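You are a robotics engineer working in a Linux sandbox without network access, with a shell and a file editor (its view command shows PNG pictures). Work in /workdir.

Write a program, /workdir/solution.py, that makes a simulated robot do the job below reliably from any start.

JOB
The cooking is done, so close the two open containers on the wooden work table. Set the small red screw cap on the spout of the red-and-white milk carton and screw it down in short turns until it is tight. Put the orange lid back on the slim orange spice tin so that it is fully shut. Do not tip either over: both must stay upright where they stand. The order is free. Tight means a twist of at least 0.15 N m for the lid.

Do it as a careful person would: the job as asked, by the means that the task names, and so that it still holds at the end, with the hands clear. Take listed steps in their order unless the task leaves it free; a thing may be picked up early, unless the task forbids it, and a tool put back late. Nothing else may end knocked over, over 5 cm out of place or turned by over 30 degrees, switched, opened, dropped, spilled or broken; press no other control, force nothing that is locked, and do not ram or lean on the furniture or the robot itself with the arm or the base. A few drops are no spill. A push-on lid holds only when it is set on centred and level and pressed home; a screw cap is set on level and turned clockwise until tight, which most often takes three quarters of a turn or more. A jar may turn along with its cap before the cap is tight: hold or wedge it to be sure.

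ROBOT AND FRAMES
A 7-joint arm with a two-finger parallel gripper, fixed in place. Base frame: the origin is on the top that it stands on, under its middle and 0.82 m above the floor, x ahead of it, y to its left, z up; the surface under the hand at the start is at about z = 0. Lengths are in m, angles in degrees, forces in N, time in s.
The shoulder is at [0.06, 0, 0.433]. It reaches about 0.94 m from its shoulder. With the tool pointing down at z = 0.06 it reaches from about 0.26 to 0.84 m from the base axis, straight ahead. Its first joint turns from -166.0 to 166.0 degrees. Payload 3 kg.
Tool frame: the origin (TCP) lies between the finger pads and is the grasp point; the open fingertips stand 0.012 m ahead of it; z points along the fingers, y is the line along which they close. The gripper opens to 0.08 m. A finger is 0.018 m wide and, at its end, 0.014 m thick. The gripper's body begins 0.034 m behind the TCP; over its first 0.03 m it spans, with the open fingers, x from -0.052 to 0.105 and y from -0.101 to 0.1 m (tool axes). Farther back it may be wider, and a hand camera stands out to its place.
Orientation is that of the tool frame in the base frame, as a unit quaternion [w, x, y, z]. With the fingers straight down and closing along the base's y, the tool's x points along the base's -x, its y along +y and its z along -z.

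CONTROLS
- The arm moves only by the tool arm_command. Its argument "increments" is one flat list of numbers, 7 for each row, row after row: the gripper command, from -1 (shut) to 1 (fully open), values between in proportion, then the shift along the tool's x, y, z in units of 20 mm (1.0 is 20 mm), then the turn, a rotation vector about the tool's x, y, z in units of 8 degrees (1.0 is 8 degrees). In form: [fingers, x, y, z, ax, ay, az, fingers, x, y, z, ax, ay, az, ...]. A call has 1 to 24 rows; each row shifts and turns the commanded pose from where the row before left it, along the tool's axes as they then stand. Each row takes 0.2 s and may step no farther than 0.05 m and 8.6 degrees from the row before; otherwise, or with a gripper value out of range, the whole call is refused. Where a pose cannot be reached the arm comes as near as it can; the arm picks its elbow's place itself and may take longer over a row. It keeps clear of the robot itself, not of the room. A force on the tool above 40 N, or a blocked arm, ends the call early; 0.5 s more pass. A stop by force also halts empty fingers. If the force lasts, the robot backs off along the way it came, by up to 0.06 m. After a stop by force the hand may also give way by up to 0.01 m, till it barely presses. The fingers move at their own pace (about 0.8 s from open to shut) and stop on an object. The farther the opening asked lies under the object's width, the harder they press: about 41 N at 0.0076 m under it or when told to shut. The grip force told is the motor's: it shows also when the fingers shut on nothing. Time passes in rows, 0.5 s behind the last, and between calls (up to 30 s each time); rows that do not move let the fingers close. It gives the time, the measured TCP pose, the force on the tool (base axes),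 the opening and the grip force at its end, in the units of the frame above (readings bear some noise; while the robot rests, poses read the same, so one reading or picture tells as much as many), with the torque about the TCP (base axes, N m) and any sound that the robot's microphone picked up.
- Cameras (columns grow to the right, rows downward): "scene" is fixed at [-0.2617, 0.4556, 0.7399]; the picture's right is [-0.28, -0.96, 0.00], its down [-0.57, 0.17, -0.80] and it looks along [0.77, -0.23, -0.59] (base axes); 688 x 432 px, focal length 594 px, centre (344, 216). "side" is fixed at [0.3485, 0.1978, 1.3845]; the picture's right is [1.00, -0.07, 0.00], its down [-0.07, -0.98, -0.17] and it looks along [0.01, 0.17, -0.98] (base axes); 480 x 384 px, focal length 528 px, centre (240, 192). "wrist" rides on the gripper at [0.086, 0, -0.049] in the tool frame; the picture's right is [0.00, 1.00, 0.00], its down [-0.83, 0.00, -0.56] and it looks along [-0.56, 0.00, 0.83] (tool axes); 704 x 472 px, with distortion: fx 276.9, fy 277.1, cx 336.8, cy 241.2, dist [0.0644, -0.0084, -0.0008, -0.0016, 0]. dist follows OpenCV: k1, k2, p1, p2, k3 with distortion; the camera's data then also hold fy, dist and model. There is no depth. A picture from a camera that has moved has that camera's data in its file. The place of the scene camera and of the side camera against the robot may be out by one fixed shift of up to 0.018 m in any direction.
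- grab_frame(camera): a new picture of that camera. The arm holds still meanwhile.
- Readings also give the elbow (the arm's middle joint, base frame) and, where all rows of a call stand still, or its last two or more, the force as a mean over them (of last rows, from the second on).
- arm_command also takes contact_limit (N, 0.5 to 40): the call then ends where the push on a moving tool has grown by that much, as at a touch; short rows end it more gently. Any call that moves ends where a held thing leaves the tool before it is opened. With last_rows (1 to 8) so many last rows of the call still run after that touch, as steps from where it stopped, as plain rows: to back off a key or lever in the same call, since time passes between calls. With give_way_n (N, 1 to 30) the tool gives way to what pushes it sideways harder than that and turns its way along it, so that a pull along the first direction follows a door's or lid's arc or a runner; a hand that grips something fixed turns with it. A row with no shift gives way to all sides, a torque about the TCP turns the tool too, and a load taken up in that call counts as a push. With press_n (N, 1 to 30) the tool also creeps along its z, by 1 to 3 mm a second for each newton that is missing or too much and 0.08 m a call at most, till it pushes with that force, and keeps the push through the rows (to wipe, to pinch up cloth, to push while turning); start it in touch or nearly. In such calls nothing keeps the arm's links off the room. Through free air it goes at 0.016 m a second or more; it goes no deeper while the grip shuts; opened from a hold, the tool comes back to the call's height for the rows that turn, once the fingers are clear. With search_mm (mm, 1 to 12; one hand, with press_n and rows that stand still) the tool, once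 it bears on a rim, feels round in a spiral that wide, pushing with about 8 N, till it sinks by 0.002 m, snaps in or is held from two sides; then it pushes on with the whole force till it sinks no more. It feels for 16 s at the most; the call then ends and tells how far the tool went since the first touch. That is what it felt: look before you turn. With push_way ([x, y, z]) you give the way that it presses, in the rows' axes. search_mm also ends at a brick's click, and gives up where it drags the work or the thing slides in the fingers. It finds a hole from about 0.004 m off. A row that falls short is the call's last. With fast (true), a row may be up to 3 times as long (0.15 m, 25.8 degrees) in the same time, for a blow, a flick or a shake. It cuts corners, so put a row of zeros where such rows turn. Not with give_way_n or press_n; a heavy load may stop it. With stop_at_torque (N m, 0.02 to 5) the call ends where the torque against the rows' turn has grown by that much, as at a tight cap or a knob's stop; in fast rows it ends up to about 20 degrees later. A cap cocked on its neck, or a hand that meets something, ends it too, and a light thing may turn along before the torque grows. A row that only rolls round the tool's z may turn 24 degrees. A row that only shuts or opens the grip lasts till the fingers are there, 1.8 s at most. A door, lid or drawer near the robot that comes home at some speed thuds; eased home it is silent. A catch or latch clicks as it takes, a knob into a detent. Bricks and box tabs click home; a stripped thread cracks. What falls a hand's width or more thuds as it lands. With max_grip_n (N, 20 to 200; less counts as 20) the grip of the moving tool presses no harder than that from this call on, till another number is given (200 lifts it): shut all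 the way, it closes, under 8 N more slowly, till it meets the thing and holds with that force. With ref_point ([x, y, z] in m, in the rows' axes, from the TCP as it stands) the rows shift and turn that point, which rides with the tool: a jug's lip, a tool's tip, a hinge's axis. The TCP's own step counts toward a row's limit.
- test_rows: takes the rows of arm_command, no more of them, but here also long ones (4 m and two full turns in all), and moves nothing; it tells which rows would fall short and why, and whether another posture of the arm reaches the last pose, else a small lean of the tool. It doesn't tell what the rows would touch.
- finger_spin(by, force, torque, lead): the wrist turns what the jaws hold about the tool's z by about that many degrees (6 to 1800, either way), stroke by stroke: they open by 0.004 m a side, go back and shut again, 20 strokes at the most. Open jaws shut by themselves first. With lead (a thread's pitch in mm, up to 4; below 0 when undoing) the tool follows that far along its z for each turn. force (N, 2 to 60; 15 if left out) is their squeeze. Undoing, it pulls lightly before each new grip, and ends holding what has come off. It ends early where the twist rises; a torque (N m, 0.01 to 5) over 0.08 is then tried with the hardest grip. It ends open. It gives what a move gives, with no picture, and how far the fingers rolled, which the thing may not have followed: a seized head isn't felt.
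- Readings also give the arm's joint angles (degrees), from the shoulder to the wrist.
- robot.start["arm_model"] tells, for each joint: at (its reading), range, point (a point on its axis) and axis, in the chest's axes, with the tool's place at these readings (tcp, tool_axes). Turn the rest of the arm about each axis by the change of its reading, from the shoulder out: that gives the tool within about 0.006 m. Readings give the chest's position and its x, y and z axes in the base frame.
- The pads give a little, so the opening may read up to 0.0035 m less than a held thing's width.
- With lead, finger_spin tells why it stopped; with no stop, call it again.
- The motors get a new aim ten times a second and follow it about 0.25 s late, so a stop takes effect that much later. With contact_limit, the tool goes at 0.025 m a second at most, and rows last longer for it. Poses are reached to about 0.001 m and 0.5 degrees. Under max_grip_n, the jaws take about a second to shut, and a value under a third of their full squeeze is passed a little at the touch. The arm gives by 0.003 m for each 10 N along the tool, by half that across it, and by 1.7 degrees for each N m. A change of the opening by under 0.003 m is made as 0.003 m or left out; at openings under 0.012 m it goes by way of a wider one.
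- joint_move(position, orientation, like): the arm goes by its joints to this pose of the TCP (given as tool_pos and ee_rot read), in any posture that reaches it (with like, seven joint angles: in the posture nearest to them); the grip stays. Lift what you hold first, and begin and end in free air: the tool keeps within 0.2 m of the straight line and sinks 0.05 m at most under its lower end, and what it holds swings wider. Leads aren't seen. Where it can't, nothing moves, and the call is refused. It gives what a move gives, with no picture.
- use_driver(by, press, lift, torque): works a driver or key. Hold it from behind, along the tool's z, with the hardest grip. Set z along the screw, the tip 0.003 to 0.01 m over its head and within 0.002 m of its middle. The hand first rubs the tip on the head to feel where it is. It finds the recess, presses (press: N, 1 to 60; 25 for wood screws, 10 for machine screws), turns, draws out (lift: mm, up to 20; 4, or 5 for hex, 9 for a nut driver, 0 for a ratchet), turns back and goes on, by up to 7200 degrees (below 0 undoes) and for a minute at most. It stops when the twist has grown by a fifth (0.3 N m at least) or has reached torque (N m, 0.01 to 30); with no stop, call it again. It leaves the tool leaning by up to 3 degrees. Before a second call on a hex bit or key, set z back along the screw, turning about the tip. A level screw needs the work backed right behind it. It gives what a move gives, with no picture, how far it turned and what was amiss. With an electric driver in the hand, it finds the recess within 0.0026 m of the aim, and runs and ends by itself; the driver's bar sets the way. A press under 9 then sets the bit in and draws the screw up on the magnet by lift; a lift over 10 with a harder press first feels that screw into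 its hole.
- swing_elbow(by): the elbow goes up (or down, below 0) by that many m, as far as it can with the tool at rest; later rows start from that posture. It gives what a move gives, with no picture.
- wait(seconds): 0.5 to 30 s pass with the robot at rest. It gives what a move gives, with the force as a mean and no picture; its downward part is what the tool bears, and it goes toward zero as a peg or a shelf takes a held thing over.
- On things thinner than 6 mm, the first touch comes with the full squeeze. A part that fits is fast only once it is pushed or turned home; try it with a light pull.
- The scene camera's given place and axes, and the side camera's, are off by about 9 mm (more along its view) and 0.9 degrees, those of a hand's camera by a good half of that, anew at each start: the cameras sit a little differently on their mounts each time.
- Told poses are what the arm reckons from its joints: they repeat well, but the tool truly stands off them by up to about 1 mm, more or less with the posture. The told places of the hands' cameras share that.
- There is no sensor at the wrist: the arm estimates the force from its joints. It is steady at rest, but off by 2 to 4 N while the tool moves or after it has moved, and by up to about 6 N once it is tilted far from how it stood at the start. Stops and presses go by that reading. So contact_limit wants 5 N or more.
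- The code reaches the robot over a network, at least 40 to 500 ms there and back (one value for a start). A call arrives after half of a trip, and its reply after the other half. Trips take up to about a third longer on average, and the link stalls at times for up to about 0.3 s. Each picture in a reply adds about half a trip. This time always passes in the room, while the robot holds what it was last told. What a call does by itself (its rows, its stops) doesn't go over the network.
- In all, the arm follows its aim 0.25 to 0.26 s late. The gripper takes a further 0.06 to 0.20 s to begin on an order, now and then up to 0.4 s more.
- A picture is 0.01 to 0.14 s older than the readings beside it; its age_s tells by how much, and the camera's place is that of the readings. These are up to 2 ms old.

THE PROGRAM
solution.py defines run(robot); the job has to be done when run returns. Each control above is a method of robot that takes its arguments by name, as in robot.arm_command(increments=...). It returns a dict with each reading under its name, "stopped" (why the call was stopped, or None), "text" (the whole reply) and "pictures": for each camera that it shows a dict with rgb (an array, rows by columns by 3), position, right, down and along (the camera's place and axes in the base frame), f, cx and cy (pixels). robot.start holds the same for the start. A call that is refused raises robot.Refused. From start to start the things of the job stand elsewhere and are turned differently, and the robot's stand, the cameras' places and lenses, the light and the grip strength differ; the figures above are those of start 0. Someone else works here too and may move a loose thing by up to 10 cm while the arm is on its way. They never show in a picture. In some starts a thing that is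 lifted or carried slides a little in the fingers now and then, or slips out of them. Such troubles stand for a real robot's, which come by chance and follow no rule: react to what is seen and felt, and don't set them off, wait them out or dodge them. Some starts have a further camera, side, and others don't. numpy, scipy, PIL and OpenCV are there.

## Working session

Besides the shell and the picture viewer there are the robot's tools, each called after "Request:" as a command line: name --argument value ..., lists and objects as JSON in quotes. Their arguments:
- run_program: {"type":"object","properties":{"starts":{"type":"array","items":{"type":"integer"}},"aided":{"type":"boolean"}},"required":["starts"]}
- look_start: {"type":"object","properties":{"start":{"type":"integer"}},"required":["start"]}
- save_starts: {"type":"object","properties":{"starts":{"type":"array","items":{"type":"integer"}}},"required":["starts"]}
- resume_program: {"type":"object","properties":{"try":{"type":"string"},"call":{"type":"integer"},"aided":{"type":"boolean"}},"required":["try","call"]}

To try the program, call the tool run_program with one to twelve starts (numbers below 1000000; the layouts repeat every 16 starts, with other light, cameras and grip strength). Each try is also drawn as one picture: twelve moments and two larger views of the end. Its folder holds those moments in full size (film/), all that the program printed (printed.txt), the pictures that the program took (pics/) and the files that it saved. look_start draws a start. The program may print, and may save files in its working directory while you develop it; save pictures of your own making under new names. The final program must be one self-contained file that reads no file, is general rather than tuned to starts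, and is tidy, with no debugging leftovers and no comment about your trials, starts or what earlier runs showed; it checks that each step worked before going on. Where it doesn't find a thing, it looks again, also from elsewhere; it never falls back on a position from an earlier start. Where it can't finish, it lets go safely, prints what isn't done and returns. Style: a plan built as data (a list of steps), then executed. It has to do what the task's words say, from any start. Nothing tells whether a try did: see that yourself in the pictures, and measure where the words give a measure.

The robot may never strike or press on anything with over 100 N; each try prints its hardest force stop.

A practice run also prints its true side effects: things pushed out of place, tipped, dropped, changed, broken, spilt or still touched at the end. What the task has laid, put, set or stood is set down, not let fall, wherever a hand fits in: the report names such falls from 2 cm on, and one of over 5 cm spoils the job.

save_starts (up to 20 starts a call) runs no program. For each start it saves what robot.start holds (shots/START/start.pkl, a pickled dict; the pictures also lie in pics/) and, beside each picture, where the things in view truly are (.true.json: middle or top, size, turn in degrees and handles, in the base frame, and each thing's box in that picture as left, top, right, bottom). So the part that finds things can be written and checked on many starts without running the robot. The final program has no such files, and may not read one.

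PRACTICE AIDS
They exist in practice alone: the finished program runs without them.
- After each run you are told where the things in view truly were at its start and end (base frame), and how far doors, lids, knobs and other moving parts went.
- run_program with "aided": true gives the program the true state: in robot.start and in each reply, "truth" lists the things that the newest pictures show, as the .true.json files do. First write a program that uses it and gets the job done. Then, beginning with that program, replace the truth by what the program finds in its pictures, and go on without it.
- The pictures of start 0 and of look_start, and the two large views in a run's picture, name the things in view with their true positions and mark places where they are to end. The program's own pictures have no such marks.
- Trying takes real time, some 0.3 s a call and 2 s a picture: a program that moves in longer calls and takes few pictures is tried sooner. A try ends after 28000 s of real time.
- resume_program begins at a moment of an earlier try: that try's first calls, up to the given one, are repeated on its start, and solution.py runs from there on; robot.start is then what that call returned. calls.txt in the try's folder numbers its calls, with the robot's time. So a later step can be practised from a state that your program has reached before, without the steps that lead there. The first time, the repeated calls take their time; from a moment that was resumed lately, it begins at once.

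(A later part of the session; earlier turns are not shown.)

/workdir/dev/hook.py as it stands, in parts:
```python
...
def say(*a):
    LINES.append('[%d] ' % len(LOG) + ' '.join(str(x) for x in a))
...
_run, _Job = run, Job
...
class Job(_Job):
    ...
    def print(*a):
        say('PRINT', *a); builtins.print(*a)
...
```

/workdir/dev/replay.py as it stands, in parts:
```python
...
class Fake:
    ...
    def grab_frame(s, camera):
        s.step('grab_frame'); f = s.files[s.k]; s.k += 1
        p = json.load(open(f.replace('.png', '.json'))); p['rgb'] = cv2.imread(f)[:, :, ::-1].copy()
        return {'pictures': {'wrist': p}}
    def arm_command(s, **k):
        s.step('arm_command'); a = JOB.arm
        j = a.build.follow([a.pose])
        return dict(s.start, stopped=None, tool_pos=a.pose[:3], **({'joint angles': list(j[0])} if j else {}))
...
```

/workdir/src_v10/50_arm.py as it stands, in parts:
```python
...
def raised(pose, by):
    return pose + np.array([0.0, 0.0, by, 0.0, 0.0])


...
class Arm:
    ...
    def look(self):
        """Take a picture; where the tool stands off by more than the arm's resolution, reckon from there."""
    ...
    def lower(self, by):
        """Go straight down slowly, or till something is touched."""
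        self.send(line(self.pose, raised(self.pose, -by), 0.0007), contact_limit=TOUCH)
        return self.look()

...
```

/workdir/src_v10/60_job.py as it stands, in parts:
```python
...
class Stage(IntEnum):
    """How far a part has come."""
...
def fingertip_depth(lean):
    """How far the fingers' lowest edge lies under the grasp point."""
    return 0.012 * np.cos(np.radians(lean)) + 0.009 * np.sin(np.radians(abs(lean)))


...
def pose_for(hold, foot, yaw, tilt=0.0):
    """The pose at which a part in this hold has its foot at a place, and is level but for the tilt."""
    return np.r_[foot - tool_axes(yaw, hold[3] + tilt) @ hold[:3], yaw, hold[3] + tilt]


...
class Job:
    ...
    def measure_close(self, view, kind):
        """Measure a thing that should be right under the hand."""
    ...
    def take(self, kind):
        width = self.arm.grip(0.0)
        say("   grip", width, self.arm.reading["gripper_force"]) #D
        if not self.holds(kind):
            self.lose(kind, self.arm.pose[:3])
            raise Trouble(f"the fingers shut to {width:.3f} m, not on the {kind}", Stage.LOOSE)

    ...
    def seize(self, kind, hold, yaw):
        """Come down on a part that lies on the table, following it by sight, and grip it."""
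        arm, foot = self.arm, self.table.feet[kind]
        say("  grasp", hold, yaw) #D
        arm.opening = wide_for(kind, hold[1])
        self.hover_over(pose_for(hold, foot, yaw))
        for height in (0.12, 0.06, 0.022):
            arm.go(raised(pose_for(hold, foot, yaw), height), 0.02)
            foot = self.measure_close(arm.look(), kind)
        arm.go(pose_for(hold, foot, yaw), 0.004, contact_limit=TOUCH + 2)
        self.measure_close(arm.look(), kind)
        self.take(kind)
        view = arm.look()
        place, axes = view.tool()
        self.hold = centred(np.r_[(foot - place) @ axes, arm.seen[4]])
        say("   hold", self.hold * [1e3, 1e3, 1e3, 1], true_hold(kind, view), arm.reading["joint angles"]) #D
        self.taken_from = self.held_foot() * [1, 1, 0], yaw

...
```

```bash
cd /workdir && cat > solution.py <<'E'
import numpy as np
def run(robot):
    def short(r): return [r['tool_pos'][2], r['gripper_width'], r['wrist_force'], r.get('mean force'), r['stopped'] and r['stopped'][:60]]
    def z(r):
        p=robot.grab_frame(camera='wrist')['pictures']['wrist']; return round(p['position'][2]-0.049,4)
    r=robot.arm_command(increments=[0.12,0,0,-0.2,0,0,0]+[0.12,0,0,0,0,0,0]*2); print('up',short(r),z(r))
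    r=robot.arm_command(increments=[0.12,0,0,0.035,0,0,0]*12,contact_limit=6); print('touch',short(r),z(r))
    for up in (0.0006,0.0006,0.0006):
        r=robot.arm_command(increments=[0.12,0,0,-up/0.02,0,0,0]+[0.12,0,0,0,0,0,0]*2); print('up',short(r),z(r))
        for k in range(3):
            r=robot.arm_command(increments=[-1,0,0,0,0,0,0],max_grip_n=200); print('  shut',short(r))
            r=robot.arm_command(increments=[0.12,0,0,0,0,0,0],max_grip_n=200); print('  open',short(r)[-1])
E
grep -h -i 'lowered' runs/05[0-9]_*/dbg.txt | head -40; grep -n '#D$' src/60_job.py src/50_arm.py | cut -c1-220
```

```text
[60]    lowered [-0.0002 -0.0003  0.1937] [-0.2, -0.4, 2.6] part [0.506, 0.337, 0.199] tilt 0 cont [0.506, 0.337] yaw -120.0 tilt 0 rel -39.0 [34.2, 22.1, 2.8, 125.8, -2.2, 31.9, -25.0]
[437]    lowered [0.0009 0.0006 0.0971] [-0.8, 0.0, 3.7] part [0.619, 0.479, 0.104] tilt 0 cont [0.619, 0.479] yaw 134.0 tilt 0 rel -21.0 [41.1, 59.4, -0.7, 74.4, 1.0, 46.3, -27.8]
[78]    lowered [0.0002 0.0008 0.1985] [0.2, 2.6, 2.4] part [0.312, 0.222, 0.204] tilt 0 cont [0.311, 0.219] yaw -156.0 tilt 0 rel -69.0 [38.1, -6.6, 3.4, 167.8, 1.0, 19.1, -24.5]
[92]    lowered [0.0014 0.0017 0.1985] [1.1, 0.7, 3.1] part [0.313, 0.223, 0.203] tilt 1 cont [0.311, 0.219] yaw -156.0 tilt 0 rel -69.0 [36.7, -6.5, 4.9, 167.8, 0.8, 18.8, -24.1]
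[106]    lowered [-0.0006 -0.0019  0.1941] [1.6, -0.4, 1.3] part [0.312, 0.219, 0.199] tilt 0 cont [0.311, 0.219] yaw -156.0 tilt 0 rel -70.0 [36.0, -5.9, 5.5, 168.2, 1.8, 17.9, -25.2]
[398]    lowered [0.     0.0004 0.097 ] [1.3, 1.5, 4.5] part [0.445, 0.582, 0.104] tilt 0 cont [0.445, 0.582] yaw -165.0 tilt 0 rel -54.0 [55.3, 52.4, 1.4, 88.1, -1.3, 39.4, -25.4]
[111]    lowered [ 0.     -0.0007  0.1936] [0.5, -1.8, 4.0] part [0.421, 0.284, 0.199] tilt 0 cont [0.421, 0.283] yaw 86.0 tilt 0 rel 97.0 [39.6, 10.1, -1.4, 145.5, 0.5, 24.5, -26.1]
[425]    lowered [0.0003 0.0005 0.0968] [-1.0, -0.8, 3.6] part [0.53, 0.349, 0.104] tilt 0 cont [0.53, 0.348] yaw 157.0 tilt 0 rel -75.0 [33.3, 39.1, 2.4, 113.1, 8.7, 32.9, -135.8]
[78]    lowered [-0.0006 -0.0006  0.1936] [1.3, -0.2, 0.8] part [0.311, 0.219, 0.199] tilt 0 cont [0.311, 0.22] yaw -156.0 tilt 0 rel -82.0 [40.0, -5.7, 1.3, 168.4, 0.8, 16.9, -24.5]
[360]    lowered [-0.0002  0.0003  0.097 ] [0.6, -1.1, 2.3] part [0.444, 0.582, 0.104] tilt 0 cont [0.445, 0.582] yaw -165.0 tilt 0 rel -54.0 [55.5, 52.6, 1.2, 87.6, -1.3, 39.8, -25.4]
[60]    lowered [ 0.0005 -0.0001  0.1934] [-0.9, -3.1, 2.7] part [0.561, 0.489, 0.199] tilt 0 cont [0.561, 0.488] yaw 49.0 tilt 0 rel 70.0 [44.2, 42.1, 0.2, 90.3, -0.5, 47.7, -26.1]
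[422]    lowered [-0.0003 -0.      0.0974] [-1.5, -2.2, 1.2] part [0.53, 0.595, 0.104] tilt 0 cont [0.531, 0.595] yaw 88.0 tilt 0 rel -34.0 [56.8, 62.8, -2.5, 68.6, -23.6, 48.3, 98.1]
[63]    lowered [ 0.0002 -0.0001  0.1968] [0.6, -0.3, 0.2] part [0.198, 0.324, 0.202] tilt 6 cont [0.197, 0.322] yaw -152.0 tilt 0 rel 13.0 [69.4, -4.6, 0.3, 169.3, 17.5, 8.2, -35.9]
[77]    lowered [0.0007 0.0018 0.1987] [-0.9, -0.3, 1.1] part [0.198, 0.325, 0.203] tilt 7 cont [0.197, 0.322] yaw -152.0 tilt 0 rel 13.0 [66.0, -4.4, 4.4, 168.9, 20.8, 8.4, -38.6]
[89]    lowered [ 0.0005 -0.002   0.1955] [0.2, -0.6, 0.0] part [0.198, 0.321, 0.199] tilt 7 cont [0.197, 0.322] yaw -152.0 tilt 0 rel 13.0 [62.4, -4.0, 8.4, 169.3, 22.2, 7.6, -39.6]
[385]    lowered [0.0003 0.0001 0.097 ] [-1.1, 0.2, 2.8] part [0.602, 0.488, 0.104] tilt 0 cont [0.602, 0.488] yaw -18.0 tilt 0 rel 145.0 [41.1, 58.0, 1.2, 77.2, -1.3, 44.7, -26.2]
[80]    lowered [ 0.0005 -0.0003  0.1934] [-1.4, -0.1, -1.0] part [0.229, 0.286, 0.199] tilt 0 cont [0.229, 0.286] yaw 59.0 tilt 0 rel 48.0 [55.3, -5.9, 4.5, 168.3, 1.5, 17.5, -22.6]
[370]    lowered [0.0003 0.     0.0973] [-0.5, -1.9, 1.4] part [0.534, 0.547, 0.104] tilt 0 cont [0.535, 0.547] yaw -53.0 tilt 0 rel 170.0 [50.5, 57.0, -1.8, 79.0, 2.1, 44.0, -27.9]
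[59]    lowered [0.0001 0.0002 0.1933] [0.8, -1.3, -1.4] part [0.506, 0.338, 0.199] tilt 0 cont [0.506, 0.337] yaw -120.0 tilt 0 rel -41.0 [36.9, 22.3, 0.2, 125.4, -0.5, 32.4, -25.9]
[71]    lowered [0.0014 0.0025 0.1936] [-0.3, -1.0, -0.5] part [0.506, 0.339, 0.199] tilt 1 cont [0.505, 0.338] yaw -120.0 tilt 1 rel -41.0 [37.2, 22.4, 0.0, 125.2, 0.1, 32.6, -26.3]
[405]    lowered [ 0.0007 -0.0005  0.0972] [-0.2, 0.8, 3.2] part [0.619, 0.478, 0.104] tilt 0 cont [0.619, 0.479] yaw 134.0 tilt 0 rel -8.0 [42.6, 59.1, -2.7, 75.0, 3.3, 45.8, -29.0]
[87]    lowered [ 0.0007 -0.0002  0.1935] [-0.2, -0.2, -0.3] part [0.188, 0.256, 0.199] tilt 0 cont [0.188, 0.256] yaw -81.0 tilt 0 rel -84.0 [63.7, -11.4, -1.0, 172.0, 9.8, 26.2, -154.7]
[449]    lowered [-0.0001 -0.0001  0.0969] [-1.3, -0.1, 3.3] part [0.298, 0.387, 0.104] tilt 0 cont [0.298, 0.387] yaw 115.0 tilt 0 rel 25.0 [58.2, 26.4, 0.1, 142.8, -0.9, 10.9, -22.9]
[61]    lowered [-0.0005 -0.0013  0.1937] [-0.3, 0.2, -3.9] part [0.197, 0.322, 0.199] tilt 0 cont [0.197, 0.321] yaw -152.0 tilt 0 rel 8.0 [69.1, -4.3, 0.9, 169.4, 19.0, 7.8, -37.1]
[379]    lowered [0.0001 0.0002 0.0972] [-0.5, -1.2, 3.3] part [0.602, 0.488, 0.104] tilt 0 cont [0.602, 0.488] yaw -18.0 tilt 0 rel 145.0 [42.3, 57.9, -0.4, 77.3, 0.6, 44.7, -27.7]
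[82]    lowered [0.0003 0.0001 0.1934] [-1.4, -1.3, 3.2] part [0.421, 0.284, 0.199] tilt 0 cont [0.421, 0.284] yaw 86.0 tilt 0 rel 99.0 [41.2, 10.3, -2.8, 145.3, 1.2, 24.4, -26.5]
[387]    lowered [0.0008 0.     0.0973] [-1.0, -0.8, 3.6] part [0.531, 0.348, 0.104] tilt 0 cont [0.531, 0.348] yaw 157.0 tilt 0 rel -20.0 [35.5, 39.2, 0.2, 112.7, 11.3, 33.6, -137.5]
[69]    lowered [0.001  0.0003 0.1934] [-0.4, -1.8, 2.5] part [0.562, 0.489, 0.199] tilt 0 cont [0.562, 0.489] yaw 49.0 tilt 0 rel 67.0 [42.4, 42.1, 2.3, 90.5, -2.0, 47.3, -25.6]
[80]    lowered [0.0014 0.0025 0.1937] [-0.1, -1.8, 2.7] part [0.561, 0.492, 0.199] tilt 1 cont [0.561, 0.491] yaw 49.0 tilt 1 rel 67.0 [43.5, 42.4, 1.1, 89.9, -0.7, 47.7, -26.1]
[452]    lowered [0.0004 0.0005 0.0972] [-0.3, 1.6, 3.4] part [0.53, 0.595, 0.104] tilt 0 cont [0.531, 0.595] yaw 88.0 tilt 0 rel -50.0 [56.7, 64.2, -2.1, 65.6, -22.8, 51.6, 102.0]
[67]    lowered [0.0008 0.0006 0.0973] [0.5, 1.2, 3.2] part [0.467, 0.428, 0.104] tilt 4 cont [0.467, 0.428] yaw 126.0 tilt 0 rel -96.0 [39.7, 38.2, 5.1, 116.7, 53.9, 25.5, -118.4]
[285]    lowered [0.0006 0.0001 0.0971] [2.2, -0.3, 2.8] part [0.504, 0.652, 0.104] tilt 0 cont [0.504, 0.651] yaw -53.0 tilt 0 rel 150.0 [54.5, 74.7, 2.7, 44.9, -3.1, 60.6, -25.1]
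[71]    lowered [0.     0.0009 0.0975] [0.6, 0.6, 3.5] part [0.53, 0.597, 0.104] tilt 0 cont [0.53, 0.596] yaw 88.0 tilt 0 rel -56.0 [55.3, 66.9, -1.3, 59.4, -14.5, 57.4, 109.7]
[69]    lowered [0.0001 0.0001 0.0969] [1.2, 0.6, 3.2] part [0.498, 0.348, 0.104] tilt 0 cont [0.498, 0.348] yaw -32.0 tilt 0 rel 178.0 [42.1, 35.1, -4.9, 130.1, -15.1, 1.4, 28.1]
[70]    lowered [0.0007 0.0004 0.0973] [0.0, -1.7, 1.8] part [0.445, 0.582, 0.104] tilt 0 cont [0.445, 0.582] yaw -165.0 tilt 0 rel -59.0 [55.5, 52.4, 1.1, 87.9, -1.4, 39.6, -25.4]
[67]    lowered [-0.     -0.0001  0.0971] [2.7, -1.2, 2.1] part [0.615, 0.514, 0.104] tilt 0 cont [0.615, 0.514] yaw -111.0 tilt 0 rel -99.0 [41.2, 63.7, 2.5, 66.2, -2.8, 49.9, -25.8]
src/60_job.py:111:                say("   (weak", kind, round(score, 2), err(kind, guess), ")") if near_truth(kind, guess) else None #D
src/60_job.py:114:            say("   recognise", kind, round(score, 2), foot, round(agreement, 2), err(kind, foot)) #D
src/60_job.py:134:                say("  look for", kind, "from", pose) #D
src/60_job.py:190:        say("   close", kind, foot, round(agreement, 2), err(kind, foot), "tool", self.arm.seen) #D
src/60_job.py:210:                say("   spout", _, agreement) #D
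src/60_job.py:218:            say("   calibrated", mount[:3] * 1000, np.degrees(mount[3:]), np.array(misfits), foot, err("carton", foot)) #D
src/60_job.py:282:                say("   lean", lean, round(off_centre, 3), "room", round(room, 4), "yaw", round(yaw)) if room > 0 else None #D
src/60_job.py:318:                    say("   regrip", lean, sweep, yaw, room) #D
src/60_job.py:332:        say("   grip", width, self.arm.reading["gripper_force"]) #D
src/60_job.py:344:        say("  grasp", hold, yaw) #D
src/60_job.py:356:        say("   hold", self.hold * [1e3, 1e3, 1e3, 1], true_hold(kind, view), arm.reading["joint angles"]) #D
src/60_job.py:368:        say("   put down", arm.seen, self.held_foot(), arm.reading["wrist_force"], seat_error(kind)) #D
src/60_job.py:378:        say("  move to", choice) #D
src/60_job.py:393:        say("   on edge", arm.seen, arm.reading["wrist_force"], seat_error(kind), arm.reading["joint angles"]) #D
src/60_job.py:395:        say("   let go", seat_error(kind)) #D
src/60_job.py:397:        say("   swung", seat_error(kind)) #D
src/60_job.py:402:            say("   tipped", arm.seen, arm.reading["wrist_force"], seat_error(kind)) #D
src/60_job.py:409:            say("   hollowness", [round(hollowness(view, kind, foot), 2) for view in self.overhead[kind]]) #D
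src/60_job.py:413:            say("   turning room", room, yaw) #D
src/60_job.py:444:        say("   in hand", round(rise * 1e3, 2), round(agreement, 2), true_hold(kind, view)) #D
src/60_job.py:449:            say("   SLID to", self.hold * [1e3, 1e3, 1e3, 1]) #D
src/60_job.py:467:        say("  set on: room", room, "yaw", yaw) #D
src/60_job.py:478:            say("   lowered", self.held_foot() - foot, arm.reading["wrist_force"], seat_error(kind), arm.reading["joint angles"]) #D
src/60_job.py:495:        say("      underside", round(height, 4), round(agreement, 2), round(coloured, 2), seat_error(kind)) #D
src/60_job.py:524:        say("      flange", self.table.feet["carton"], round(max(good, key=lambda fit: fit[1], default=(0, 0))[1], 2), err("carton", self.table.feet["carton"])) #D
src/60_job.py:535:        say("      heading", round(heading, 1), round(agreement, 2), "tool", self.arm.seen, round(self.arm.push(), 1), self.arm.reading["torque"][2], seat_error("cap")) #D
src/60_job.py:576:            say("   pinched", square, seat_error(kind)) #D
src/60_job.py:594:            say("    step", step, "followed", round(followed, 1), "along", along) #D
src/60_job.py:639:            say("    press", arm.seen, arm.push(), seat_error(kind)) #D
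src/60_job.py:708:            say("STEP", step.task, job.arm.reading["t"]) #D
src/50_arm.py:62:                say("   stopped:", (self.reading["stopped"] or self.reading["text"].split("elbow")[1])[:150], self.reading["tool_pos"], self.pose, self.reading["wrist_force"]) #D
src/50_arm.py:79:            say("   posture from", joints, "to", stops[0].round(1), self.pose, self.reading["t"]) #D
src/50_arm.py:83:            say("   posture now", self.reading["joint angles"], self.seen, self.reading["t"], self.reading["stopped"]) #D
```

Request:
resume_program --try "061_start554" --call 59

```text
start 554: the program ran to its end; ended at 118 s after 28 calls; force stops 0; side effects: none; picture: runs/063_start554/film.png
truly, at the start (base frame, m): milk carton middle [0.334, 0.202, 0.099], turned 4.0 degrees; cinnamon tin middle [0.615, 0.515, 0.054], turned -111.0 degrees; coffee mill wheel middle [0.669, -0.047, 0.183], turned to 0.0 degrees (shut 0.0, open 360.0); almond cracker lever middle [0.563, -0.309, 0.231], turned to -0.0 degrees (shut 0.0, open 80.0); unshelled almond middle [0.453, 0.069, 0.015], turned -135.0 degrees; unshelled almond middle [0.416, 0.034, 0.015], turned -131.0 degrees; unshelled almond middle [0.384, -0.001, 0.015], turned -143.0 degrees; unshelled almond middle [0.393, 0.059, 0.015], turned -145.0 degrees; unshelled almond middle [0.425, 0.095, 0.015], turned -137.0 degrees; unshelled almond middle [0.36, 0.026, 0.015], turned -143.0 degrees; almond basket middle [0.392, 0.06, 0.015], turned -135.0 degrees; unshelled almond middle [0.401, 0.117, 0.015], turned -131.0 degrees; unshelled almond middle [0.367, 0.083, 0.015], turned -131.0 degrees; unshelled almond middle [0.335, 0.052, 0.015], turned -126.0 degrees; glazed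 bowl middle [0.506, 0.202, 0.025], turned -42.0 degrees; small clay dish middle [0.262, -0.035, 0.015], turned 135.0 degrees
truly, at the end (base frame, m): milk carton middle [0.334, 0.202, 0.099], turned 4.0 degrees; cinnamon tin middle [0.615, 0.515, 0.054], turned -111.0 degrees; lid middle [0.41, 0.389, 0.006], turned 134.0 degrees; cinnamon tin lid middle [0.488, 0.516, 0.007], turned 135.0 degrees; left table drawer middle [0.499, 0.398, -0.13], slid to 0.0 (shut 0.0, open 0.328); glazed bowl middle [0.506, 0.202, 0.025], turned -42.0 degrees; green-banded coffee cup middle [0.609, 0.275, 0.029], turned 165.0 degrees; unshelled almond middle [0.401, 0.117, 0.015], turned -131.0 degrees; unshelled almond middle [0.425, 0.095, 0.015], turned -137.0 degrees; unshelled almond middle [0.367, 0.083, 0.015], turned -131.0 degrees; chocolate box middle [0.725, 0.421, 0.05], turned -127.0 degrees; unshelled almond middle [0.453, 0.069, 0.015], turned -135.0 degrees; almond basket middle [0.392, 0.06, 0.015], turned -135.0 degrees; unshelled almond middle [0.393, 0.059, 0.015], turned -145.0 degrees; unshelled almond middle [0.335, 0.052, 0.015], turned -126.0 degrees; unshelled almond middle [0.416, 0.034, 0.015], turned -131.0 degrees
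truly, parts that move: coffee mill wheel turns from 0 (shut) to 360 (open) degrees: 0 at the start, 0 to 0 on the way, 0 at the end; almond cracker lever turns from 0 (shut) to 80 (open) degrees: -0 at the start, -0 to -0 on the way, -0 at the end; left table drawer slides from 0 (shut) to 328 (open) mm: 0 at the start, 0 to 0 on the way, 0 at the end
up [0.017, 0.0451, [2.1, 0.3, -0.3], [1.83, 0.32, -0.22], None] 0.018
touch [0.0139, 0.0451, [1.0, -0.9, 0.6], None, 'stopped in row 9: the force on the tool changed by as much a'] 0.0143
up [0.0144, 0.0451, [-0.1, -0.3, 0.3], [0.42, -0.34, 0.14], None] 0.0148
  shut [0.0144, 0.0262, [0.0, -0.3, 0.3], [0.0, -0.24, 0.36], None]
  open None
  shut [0.0144, 0.0262, [-0.1, -0.2, 0.4], [-0.01, -0.23, 0.38], None]
  open None
  shut [0.0143, 0.0262, [0.0, -0.3, 0.4], [0.0, -0.26, 0.4], None]
  open None
up [0.0155, 0.0444, [0.4, -0.5, 0.7], [0.28, -0.35, 0.54], None] 0.0157
  shut [0.0155, 0.0262, [0.3, -0.3, 0.5], [0.33, -0.4, 0.64], None]
  open None
  shut [0.0154, 0.0262, [0.4, -0.3, 0.5], [0.32, -0.33, 0.52], None]
  open None
  shut [0.0154, 0.0262, [0.3, -0.5, 0.4], [0.33, -0.35, 0.5], None]
  open None
up [0.0154, 0.0444, [0.4, -0.4, 0.5], [0.38, -0.36, 0.48], None] 0.0156
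  shut [0.0161, 0.0262, [0.1, -0.9, 1.1], [0.22, -0.63, 0.49], None]
  open None
  shut [0.0159, 0.0262, [0.2, -0.2, -1.3], [0.27, -0.32, -1.33], None]
  open None
  shut [0.0158, 0.0262, [0.2, -0.3, -1.4], [0.23, -0.34, -1.33], None]
  open None
```

```bash
cd /workdir && python - <<'E'
p='src/60_job.py'; s=open(p).read()
old='''        arm.go(pose_for(hold, foot, yaw), 0.004, contact_limit=TOUCH + 2)
        self.measure_close(arm.look(), kind)
        self.take(kind)
'''
assert old in s
new='''        arm.go(raised(pose_for(hold, foot, yaw), 0.0025), 0.004, contact_limit=TOUCH + 2)
        arm.lower(0.010)
        say("   table felt: tip z", round(arm.seen[2] - fingertip_depth(arm.seen[4]), 4), "lean", round(arm.seen[4]), arm.reading["stopped"]) #D
        arm.go(raised(arm.pose, 0.0012), rests=1)
        self.measure_close(arm.look(), kind)
        say("   table left: tip z", round(arm.seen[2] - fingertip_depth(arm.seen[4]), 4)) #D
        self.take(kind)
'''
s=s.replace(old,new)
old2='"""Come down on a part that lies on the table, following it by sight, and grip it."""'
assert old2 in s
s=s.replace(old2,'"""Come down on a part, following it by sight; feel for the table, and grip with the fingertips clear of it."""')
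open(p,'w').write(s)
E
cat > dev/x_feel.py <<'E'

_seize = _Job.seize
def seize_and_quit(self, kind, hold, yaw):
    _seize(self, kind, hold, yaw)
    if self.stage[kind] >= Stage.IN_THE_OPEN: raise RuntimeError('enough')
_Job.seize = seize_and_quit
E
./build.sh dev dev/x_feel.py
```

```text
1599 solution.py
```

Request:
run_program --starts '[554,400,417,434,451,468,485,502]' --aided true

```text
start 554: the program ran to its end; ended at 92 s after 69 calls; force stops 0; side effects: milk/cap is still touched; picture: runs/064_start554/film.png
truly, at the start (base frame, m): milk carton middle [0.334, 0.202, 0.099], turned 4.0 degrees; cinnamon tin middle [0.615, 0.515, 0.054], turned -111.0 degrees; coffee mill wheel middle [0.669, -0.047, 0.183], turned to 0.0 degrees (shut 0.0, open 360.0); almond cracker lever middle [0.563, -0.309, 0.231], turned to -0.0 degrees (shut 0.0, open 80.0); unshelled almond middle [0.453, 0.069, 0.015], turned -135.0 degrees; unshelled almond middle [0.416, 0.034, 0.015], turned -131.0 degrees; unshelled almond middle [0.384, -0.001, 0.015], turned -143.0 degrees; unshelled almond middle [0.393, 0.059, 0.015], turned -145.0 degrees; unshelled almond middle [0.425, 0.095, 0.015], turned -137.0 degrees; unshelled almond middle [0.36, 0.026, 0.015], turned -143.0 degrees; almond basket middle [0.392, 0.06, 0.015], turned -135.0 degrees; unshelled almond middle [0.401, 0.117, 0.015], turned -131.0 degrees; unshelled almond middle [0.367, 0.083, 0.015], turned -131.0 degrees; unshelled almond middle [0.335, 0.052, 0.015], turned -126.0 degrees; glazed bowl middle [0.506, 0.202, 0.025], turned -42.0 degrees; small clay dish middle [0.262, -0.035, 0.015], turned 135.0 degrees
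truly, at the end (base frame, m): milk carton middle [0.334, 0.202, 0.099], turned 4.0 degrees; cinnamon tin middle [0.615, 0.515, 0.054], turned -111.0 degrees; lid middle [0.445, 0.381, 0.006], turned 135.0 degrees; cinnamon tin lid middle [0.488, 0.516, 0.007], turned 135.0 degrees; left table drawer middle [0.499, 0.398, -0.13], slid to 0.0 (shut 0.0, open 0.328); glazed bowl middle [0.506, 0.202, 0.025], turned -42.0 degrees; green-banded coffee cup middle [0.609, 0.275, 0.029], turned 165.0 degrees; unshelled almond middle [0.401, 0.117, 0.015], turned -131.0 degrees; chocolate box middle [0.725, 0.421, 0.05], turned -127.0 degrees; unshelled almond middle [0.425, 0.095, 0.015], turned -137.0 degrees; unshelled almond middle [0.367, 0.083, 0.015], turned -131.0 degrees; unshelled almond middle [0.453, 0.069, 0.015], turned -135.0 degrees; almond basket middle [0.392, 0.06, 0.015], turned -135.0 degrees; unshelled almond middle [0.393, 0.059, 0.015], turned -145.0 degrees; unshelled almond middle [0.335, 0.052, 0.015], turned -126.0 degrees; unshelled almond middle [0.416, 0.034, 0.015], turned -131.0 degrees
truly, parts that move: coffee mill wheel turns from 0 (shut) to 360 (open) degrees: 0 at the start, 0 to 0 on the way, 0 at the end; almond cracker lever turns from 0 (shut) to 80 (open) degrees: -0 at the start, -0 to -0 on the way, -0 at the end; left table drawer slides from 0 (shut) to 328 (open) mm: 0 at the start, 0 to 0 on the way, 0 at the end
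Traceback (most recent call last):
  File "solution.py", line 1586, in run
    _run(Tap(robot))
    ~~~~^^^^^^^^^^^^
  File "solution.py", line 1507, in run
    back_to = work_on(job, part, troubles)
  File "solution.py", line 1486, in work_on
    step.action(job, part)
    ~~~~~~~~~~~^^^^^^^^^^^
  File "solution.py", line 1209, in pick_up
    self.seize(kind, hold, yaw)
    ~~~~~~~~~~^^^^^^^^^^^^^^^^^
  File "solution.py", line 1598, in seize_and_quit
    if self.stage[kind] >= Stage.IN_THE_OPEN: raise RuntimeError('enough')
                                              ^^^^^^^^^^^^^^^^^^^^^^^^^^^^
RuntimeError: enough

start 400: the program ran to its end; ended at 92 s after 71 calls; force stops 0; side effects: milk/cap is still touched; picture: runs/064_start400/film.png
truly, at the start (base frame, m): milk carton middle [0.311, 0.219, 0.099], turned -156.0 degrees; cinnamon tin middle [0.445, 0.582, 0.054], turned -165.0 degrees; coffee mill wheel middle [0.633, -0.082, 0.183], turned to 0.0 degrees (shut 0.0, open 360.0); almond cracker lever middle [0.528, -0.344, 0.231], turned to -0.0 degrees (shut 0.0, open 80.0); unshelled almond middle [0.418, 0.034, 0.015], turned -135.0 degrees; unshelled almond middle [0.389, 0.06, 0.015], turned -137.0 degrees; unshelled almond middle [0.38, -0.001, 0.015], turned -131.0 degrees; glazed bowl middle [0.47, 0.166, 0.025], turned -42.0 degrees; unshelled almond middle [0.358, 0.024, 0.015], turned -145.0 degrees; unshelled almond middle [0.366, 0.082, 0.015], turned -131.0 degrees; almond basket middle [0.357, 0.025, 0.015], turned -135.0 degrees; unshelled almond middle [0.348, -0.036, 0.015], turned -143.0 degrees; unshelled almond middle [0.331, 0.048, 0.015], turned -131.0 degrees; unshelled almond middle [0.325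, -0.009, 0.015], turned -143.0 degrees
truly, at the end (base frame, m): milk carton middle [0.311, 0.219, 0.099], turned -156.0 degrees; cinnamon tin middle [0.445, 0.582, 0.054], turned -165.0 degrees; lid middle [0.464, 0.397, 0.006], turned 133.0 degrees; cinnamon tin lid middle [0.453, 0.481, 0.007], turned 135.0 degrees; left table drawer middle [0.464, 0.363, -0.13], slid to 0.0 (shut 0.0, open 0.328); green-banded coffee cup middle [0.574, 0.239, 0.029], turned 165.0 degrees; chocolate box middle [0.689, 0.385, 0.05], turned -127.0 degrees; glazed bowl middle [0.47, 0.166, 0.025], turned -42.0 degrees; noodle box middle [0.781, 0.463, 0.06], turned -141.0 degrees; unshelled almond middle [0.366, 0.082, 0.015], turned -131.0 degrees; unshelled almond middle [0.389, 0.06, 0.015], turned -137.0 degrees; brass weight middle [0.788, 0.244, 0.014], turned -135.0 degrees; brass weight middle [0.813, 0.269, 0.018], turned -135.0 degrees; unshelled almond middle [0.331, 0.048, 0.015], turned -131.0 degrees; almond basket middle [0.357, 0.025, 0.015], turned -135.0 degrees; unshelled almond middle [0.358, 0.024, 0.015], turned -145.0 degrees
truly, parts that move: coffee mill wheel turns from 0 (shut) to 360 (open) degrees: 0 at the start, 0 to 0 on the way, 0 at the end; almond cracker lever turns from 0 (shut) to 80 (open) degrees: -0 at the start, -0 to -0 on the way, -0 at the end; left table drawer slides from 0 (shut) to 328 (open) mm: 0 at the start, 0 to 0 on the way, 0 at the end
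Traceback (most recent call last):
  File "solution.py", line 1586, in run
    _run(Tap(robot))
    ~~~~^^^^^^^^^^^^
  File "solution.py", line 1507, in run
    back_to = work_on(job, part, troubles)
  File "solution.py", line 1486, in work_on
    step.action(job, part)
    ~~~~~~~~~~~^^^^^^^^^^^
  File "solution.py", line 1209, in pick_up
    self.seize(kind, hold, yaw)
    ~~~~~~~~~~^^^^^^^^^^^^^^^^^
  File "solution.py", line 1598, in seize_and_quit
    if self.stage[kind] >= Stage.IN_THE_OPEN: raise RuntimeError('enough')
                                              ^^^^^^^^^^^^^^^^^^^^^^^^^^^^
RuntimeError: enough

start 417: the program ran to its end; ended at 93 s after 73 calls; force stops 0; side effects: milk/cap is still touched; picture: runs/064_start417/film.png
truly, at the start (base frame, m): milk carton middle [0.229, 0.286, 0.099], turned 59.0 degrees; cinnamon tin middle [0.535, 0.547, 0.054], turned -53.0 degrees; cinnamon tin lid middle [0.453, 0.481, 0.007], turned 135.0 degrees; lid middle [0.375, 0.262, 0.006], turned 135.0 degrees
truly, at the end (base frame, m): milk carton middle [0.229, 0.286, 0.099], turned 59.0 degrees; cinnamon tin middle [0.535, 0.547, 0.054], turned -53.0 degrees; lid middle [0.488, 0.307, 0.006], turned 139.0 degrees; green-banded coffee cup middle [0.574, 0.239, 0.029], turned 165.0 degrees; glazed bowl middle [0.47, 0.166, 0.025], turned -42.0 degrees; left table drawer middle [0.464, 0.363, -0.13], slid to 0.0 (shut 0.0, open 0.328); cinnamon tin lid middle [0.453, 0.481, 0.007], turned 135.0 degrees; chocolate box middle [0.689, 0.385, 0.05], turned -127.0 degrees; unshelled almond middle [0.366, 0.082, 0.015], turned -131.0 degrees; unshelled almond middle [0.389, 0.06, 0.015], turned -137.0 degrees; unshelled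 almond middle [0.418, 0.034, 0.015], turned -135.0 degrees; unshelled almond middle [0.331, 0.048, 0.015], turned -131.0 degrees; brass weight middle [0.788, 0.244, 0.014], turned -135.0 degrees; almond basket middle [0.357, 0.025, 0.015], turned -135.0 degrees; unshelled almond middle [0.358, 0.024, 0.015], turned -145.0 degrees; unshelled almond middle [0.38, -0.001, 0.015], turned -131.0 degrees
truly, parts that move: left table drawer slides from 0 (shut) to 328 (open) mm: 0 at the start, 0 to 0 on the way, 0 at the end
Traceback (most recent call last):
  File "solution.py", line 1586, in run
    _run(Tap(robot))
    ~~~~^^^^^^^^^^^^
  File "solution.py", line 1507, in run
    back_to = work_on(job, part, troubles)
  File "solution.py", line 1486, in work_on
    step.action(job, part)
    ~~~~~~~~~~~^^^^^^^^^^^
  File "solution.py", line 1209, in pick_up
    self.seize(kind, hold, yaw)
    ~~~~~~~~~~^^^^^^^^^^^^^^^^^
  File "solution.py", line 1598, in seize_and_quit
    if self.stage[kind] >= Stage.IN_THE_OPEN: raise RuntimeError('enough')
                                              ^^^^^^^^^^^^^^^^^^^^^^^^^^^^
RuntimeError: enough

start 434: the program ran to its end; ended at 56 s after 50 calls; force stops 0; side effects: milk/cap is still touched; picture: runs/064_start434/film.png
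truly, at the start (base frame, m): milk carton middle [0.506, 0.337, 0.099], turned -120.0 degrees; cinnamon tin middle [0.619, 0.479, 0.054], turned 134.0 degrees; cinnamon tin lid middle [0.453, 0.481, 0.007], turned 135.0 degrees
truly, at the end (base frame, m): milk carton middle [0.506, 0.337, 0.099], turned -120.0 degrees; cinnamon tin middle [0.619, 0.479, 0.054], turned 134.0 degrees; lid middle [0.375, 0.262, 0.006], turned 135.0 degrees; glazed bowl middle [0.47, 0.166, 0.025], turned -42.0 degrees; unshelled almond middle [0.366, 0.082, 0.015], turned -131.0 degrees; left table drawer middle [0.464, 0.363, -0.13], slid to 0.0 (shut 0.0, open 0.328); unshelled almond middle [0.389, 0.06, 0.015], turned -137.0 degrees; green-banded coffee cup middle [0.574, 0.239, 0.029], turned 165.0 degrees; unshelled almond middle [0.331, 0.048, 0.015], turned -131.0 degrees; cinnamon tin lid middle [0.453, 0.481, 0.007], turned 135.0 degrees; unshelled almond middle [0.418, 0.034, 0.015], turned -135.0 degrees; almond basket middle [0.357, 0.025, 0.015], turned -135.0 degrees; unshelled almond middle [0.358, 0.024, 0.015], turned -145.0 degrees; unshelled almond middle [0.299, 0.017, 0.015], turned -126.0 degrees; unshelled almond middle [0.38, -0.001, 0.015], turned -131.0 degrees; unshelled almond middle [0.325, -0.009, 0.015], turned -143.0 degrees
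truly, parts that move: left table drawer slides from 0 (shut) to 328 (open) mm: 0 at the start, 0 to 0 on the way, 0 at the end; coffee mill wheel turns from 0 (shut) to 360 (open) degrees: 0 at the start, 0 to 0 on the way, 0 at the end
Traceback (most recent call last):
  File "solution.py", line 1586, in run
    _run(Tap(robot))
    ~~~~^^^^^^^^^^^^
  File "solution.py", line 1507, in run
    back_to = work_on(job, part, troubles)
  File "solution.py", line 1486, in work_on
    step.action(job, part)
    ~~~~~~~~~~~^^^^^^^^^^^
  File "solution.py", line 1209, in pick_up
    self.seize(kind, hold, yaw)
    ~~~~~~~~~~^^^^^^^^^^^^^^^^^
  File "solution.py", line 1598, in seize_and_quit
    if self.stage[kind] >= Stage.IN_THE_OPEN: raise RuntimeError('enough')
                                              ^^^^^^^^^^^^^^^^^^^^^^^^^^^^
RuntimeError: enough

start 451: the program ran to its end; ended at 64 s after 48 calls; force stops 0; side effects: milk/cap is still touched; picture: runs/064_start451/film.png
truly, at the start (base frame, m): milk carton middle [0.583, 0.389, 0.099], turned 117.0 degrees; cinnamon tin middle [0.498, 0.348, 0.054], turned -32.0 degrees; cinnamon tin lid middle [0.417, 0.445, 0.007], turned 135.0 degrees; lid middle [0.339, 0.226, 0.006], turned 135.0 degrees; green-banded coffee cup middle [0.538, 0.204, 0.029], turned 165.0 degrees; chocolate box middle [0.654, 0.35, 0.05], turned -127.0 degrees; glazed bowl middle [0.435, 0.131, 0.025], turned -42.0 degrees
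truly, at the end (base frame, m): milk carton middle [0.583, 0.389, 0.099], turned 117.0 degrees; cinnamon tin middle [0.498, 0.348, 0.054], turned -32.0 degrees; lid middle [0.34, 0.226, 0.006], turned 135.0 degrees; glazed bowl middle [0.435, 0.131, 0.025], turned -42.0 degrees; unshelled almond middle [0.33, 0.047, 0.015], turned -131.0 degrees; left table drawer middle [0.429, 0.327, -0.13], slid to 0.0 (shut 0.0, open 0.328); unshelled almond middle [0.354, 0.025, 0.015], turned -137.0 degrees; green-banded coffee cup middle [0.538, 0.204, 0.029], turned 165.0 degrees; unshelled almond middle [0.296, 0.012, 0.015], turned -131.0 degrees; unshelled almond middle [0.382, -0.002, 0.015], turned -135.0 degrees; cinnamon tin lid middle [0.417, 0.445, 0.007], turned 135.0 degrees; almond basket middle [0.322, -0.011, 0.015], turned -135.0 degrees; unshelled almond middle [0.322, -0.012, 0.015], turned -145.0 degrees; unshelled almond middle [0.264, -0.018, 0.015], turned -126.0 degrees; unshelled almond middle [0.345, -0.036, 0.015], turned -131.0 degrees; unshelled almond middle [0.29, -0.045, 0.015], turned -143.0 degrees
truly, parts that move: left table drawer slides from 0 (shut) to 328 (open) mm: 0 at the start, 0 to 0 on the way, 0 at the end
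Traceback (most recent call last):
  File "solution.py", line 1586, in run
    _run(Tap(robot))
    ~~~~^^^^^^^^^^^^
  File "solution.py", line 1507, in run
    back_to = work_on(job, part, troubles)
  File "solution.py", line 1486, in work_on
    step.action(job, part)
    ~~~~~~~~~~~^^^^^^^^^^^
  File "solution.py", line 1209, in pick_up
    self.seize(kind, hold, yaw)
    ~~~~~~~~~~^^^^^^^^^^^^^^^^^
  File "solution.py", line 1598, in seize_and_quit
    if self.stage[kind] >= Stage.IN_THE_OPEN: raise RuntimeError('enough')
                                              ^^^^^^^^^^^^^^^^^^^^^^^^^^^^
RuntimeError: enough

start 468: the program ran to its end; ended at 68 s after 60 calls; force stops 0; side effects: milk/cap is still touched; picture: runs/064_start468/film.png
truly, at the start (base frame, m): milk carton middle [0.188, 0.256, 0.099], turned -81.0 degrees; cinnamon tin middle [0.298, 0.387, 0.054], turned 115.0 degrees; coffee mill wheel middle [0.598, -0.117, 0.183], turned to 0.0 degrees (shut 0.0, open 360.0); glazed bowl middle [0.435, 0.131, 0.025], turned -42.0 degrees; green-banded coffee cup middle [0.538, 0.204, 0.029], turned 165.0 degrees; unshelled almond middle [0.354, 0.025, 0.015], turned -137.0 degrees; unshelled almond middle [0.382, -0.002, 0.015], turned -135.0 degrees; unshelled almond middle [0.33, 0.047, 0.015], turned -131.0 degrees; lid middle [0.339, 0.226, 0.006], turned 135.0 degrees; unshelled almond middle [0.322, -0.012, 0.015], turned -145.0 degrees; unshelled almond middle [0.345, -0.036, 0.015], turned -131.0 degrees; unshelled almond middle [0.296, 0.012, 0.015], turned -131.0 degrees; almond basket middle [0.322, -0.011, 0.015], turned -135.0 degrees
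truly, at the end (base frame, m): milk carton middle [0.188, 0.256, 0.099], turned -81.0 degrees; cinnamon tin middle [0.298, 0.387, 0.054], turned 115.0 degrees; lid middle [0.339, 0.226, 0.006], turned 135.0 degrees; glazed bowl middle [0.435, 0.131, 0.025], turned -42.0 degrees; unshelled almond middle [0.33, 0.047, 0.015], turned -131.0 degrees; left table drawer middle [0.429, 0.327, -0.13], slid to 0.0 (shut 0.0, open 0.328); unshelled almond middle [0.354, 0.025, 0.015], turned -137.0 degrees; green-banded coffee cup middle [0.538, 0.204, 0.029], turned 165.0 degrees; unshelled almond middle [0.296, 0.012, 0.015], turned -131.0 degrees; unshelled almond middle [0.382, -0.002, 0.015], turned -135.0 degrees; cinnamon tin lid middle [0.417, 0.445, 0.007], turned 135.0 degrees; almond basket middle [0.322, -0.011, 0.015], turned -135.0 degrees; unshelled almond middle [0.322, -0.012, 0.015], turned -145.0 degrees; unshelled almond middle [0.264, -0.018, 0.015], turned -126.0 degrees; unshelled almond middle [0.345, -0.036, 0.015], turned -131.0 degrees; unshelled almond middle [0.29, -0.045, 0.015], turned -143.0 degrees
truly, parts that move: coffee mill wheel turns from 0 (shut) to 360 (open) degrees: 0 at the start, 0 to 0 on the way, 0 at the end; almond cracker lever turns from 0 (shut) to 80 (open) degrees: -0 at the start, -0 to -0 on the way, -0 at the end; citrus press lever turns from 0 (shut) to 80 (open) degrees: -0 at the start, -0 to -0 on the way, -0 at the end; left table drawer slides from 0 (shut) to 328 (open) mm: 0 at the start, 0 to 0 on the way, 0 at the end
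Traceback (most recent call last):
  File "solution.py", line 1586, in run
    _run(Tap(robot))
    ~~~~^^^^^^^^^^^^
  File "solution.py", line 1507, in run
    back_to = work_on(job, part, troubles)
  File "solution.py", line 1486, in work_on
    step.action(job, part)
    ~~~~~~~~~~~^^^^^^^^^^^
  File "solution.py", line 1209, in pick_up
    self.seize(kind, hold, yaw)
    ~~~~~~~~~~^^^^^^^^^^^^^^^^^
  File "solution.py", line 1598, in seize_and_quit
    if self.stage[kind] >= Stage.IN_THE_OPEN: raise RuntimeError('enough')
                                              ^^^^^^^^^^^^^^^^^^^^^^^^^^^^
RuntimeError: enough

start 485: the program ran to its end; ended at 50 s after 50 calls; force stops 0; side effects: milk/cap is still touched; picture: runs/064_start485/film.png
truly, at the start (base frame, m): milk carton middle [0.197, 0.322, 0.099], turned -152.0 degrees; cinnamon tin middle [0.602, 0.488, 0.054], turned -18.0 degrees; green-banded coffee cup middle [0.574, 0.239, 0.029], turned 165.0 degrees; lid middle [0.375, 0.262, 0.006], turned 135.0 degrees; glazed bowl middle [0.47, 0.166, 0.025], turned -42.0 degrees; cinnamon tin lid middle [0.453, 0.481, 0.007], turned 135.0 degrees; chocolate box middle [0.689, 0.385, 0.05], turned -127.0 degrees; unshelled almond middle [0.366, 0.082, 0.015], turned -131.0 degrees; unshelled almond middle [0.389, 0.06, 0.015], turned -137.0 degrees; unshelled almond middle [0.418, 0.034, 0.015], turned -135.0 degrees; unshelled almond middle [0.331, 0.048, 0.015], turned -131.0 degrees
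truly, at the end (base frame, m): milk carton middle [0.197, 0.322, 0.099], turned -152.0 degrees; cinnamon tin middle [0.602, 0.488, 0.054], turned -18.0 degrees; lid middle [0.375, 0.262, 0.006], turned 135.0 degrees; glazed bowl middle [0.47, 0.166, 0.025], turned -42.0 degrees; unshelled almond middle [0.366, 0.082, 0.015], turned -131.0 degrees; left table drawer middle [0.464, 0.363, -0.13], slid to 0.0 (shut 0.0, open 0.328); unshelled almond middle [0.389, 0.06, 0.015], turned -137.0 degrees; green-banded coffee cup middle [0.574, 0.239, 0.029], turned 165.0 degrees; unshelled almond middle [0.418, 0.034, 0.015], turned -135.0 degrees; cinnamon tin lid middle [0.453, 0.481, 0.007], turned 135.0 degrees; almond basket middle [0.357, 0.025, 0.015], turned -135.0 degrees; chocolate box middle [0.689, 0.385, 0.05], turned -127.0 degrees; small clay dish middle [0.226, -0.071, 0.015], turned 135.0 degrees; brass weight middle [0.788, 0.244, 0.014], turned -135.0 degrees; brass weight middle [0.813, 0.269, 0.018], turned -135.0 degrees
truly, parts that move: left table drawer slides from 0 (shut) to 328 (open) mm: 0 at the start, 0 to 0 on the way, 0 at the end
Traceback (most recent call last):
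  File "solution.py", line 1586, in run
    _run(Tap(robot))
    ~~~~^^^^^^^^^^^^
  File "solution.py", line 1507, in run
    back_to = work_on(job, part, troubles)
  File "solution.py", line 1486, in work_on
    step.action(job, part)
    ~~~~~~~~~~~^^^^^^^^^^^
  File "solution.py", line 1209, in pick_up
    self.seize(kind, hold, yaw)
    ~~~~~~~~~~^^^^^^^^^^^^^^^^^
  File "solution.py", line 1598, in seize_and_quit
    if self.stage[kind] >= Stage.IN_THE_OPEN: raise RuntimeError('enough')
                                              ^^^^^^^^^^^^^^^^^^^^^^^^^^^^
RuntimeError: enough

start 502: the program ran to its end; ended at 94 s after 73 calls; force stops 0; side effects: milk/cap is still touched; picture: runs/064_start502/film.png
truly, at the start (base frame, m): milk carton middle [0.316, -0.052, 0.099], turned -6.0 degrees; cinnamon tin middle [0.787, 0.086, 0.054], turned 102.0 degrees; cinnamon tin lid middle [0.61, 0.02, 0.007], turned 90.0 degrees; lid middle [0.4, -0.08, 0.006], turned 90.0 degrees
truly, at the end (base frame, m): milk carton middle [0.316, -0.052, 0.099], turned -6.0 degrees; cinnamon tin middle [0.787, 0.086, 0.054], turned 102.0 degrees; lid middle [0.457, -0.057, 0.006], turned 90.0 degrees; cinnamon tin lid middle [0.61, 0.02, 0.007], turned 90.0 degrees; glazed bowl middle [0.4, -0.215, 0.025], turned -87.0 degrees; green-banded coffee cup middle [0.525, -0.236, 0.029], turned 120.0 degrees; unshelled almond middle [0.267, -0.201, 0.015], turned -176.0 degrees; unshelled almond middle [0.268, -0.233, 0.015], turned 178.0 degrees; unshelled almond middle [0.218, -0.201, 0.015], turned -176.0 degrees; unshelled almond middle [0.269, -0.271, 0.015], turned -180.0 degrees; chocolate box middle [0.71, -0.215, 0.05], turned -172.0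 degrees; almond basket middle [0.22, -0.235, 0.015], turned -180.0 degrees; unshelled almond middle [0.22, -0.236, 0.015], turned 170.0 degrees; unshelled almond middle [0.174, -0.2, 0.015], turned -171.0 degrees; unshelled almond middle [0.218, -0.27, 0.015], turned -176.0 degrees; unshelled almond middle [0.173, -0.236, 0.015], turned 172.0 degrees
Traceback (most recent call last):
  File "solution.py", line 1586, in run
    _run(Tap(robot))
    ~~~~^^^^^^^^^^^^
  File "solution.py", line 1507, in run
    back_to = work_on(job, part, troubles)
  File "solution.py", line 1486, in work_on
    step.action(job, part)
    ~~~~~~~~~~~^^^^^^^^^^^
  File "solution.py", line 1209, in pick_up
    self.seize(kind, hold, yaw)
    ~~~~~~~~~~^^^^^^^^^^^^^^^^^
  File "solution.py", line 1598, in seize_and_quit
    if self.stage[kind] >= Stage.IN_THE_OPEN: raise RuntimeError('enough')
                                              ^^^^^^^^^^^^^^^^^^^^^^^^^^^^
RuntimeError: enough
```

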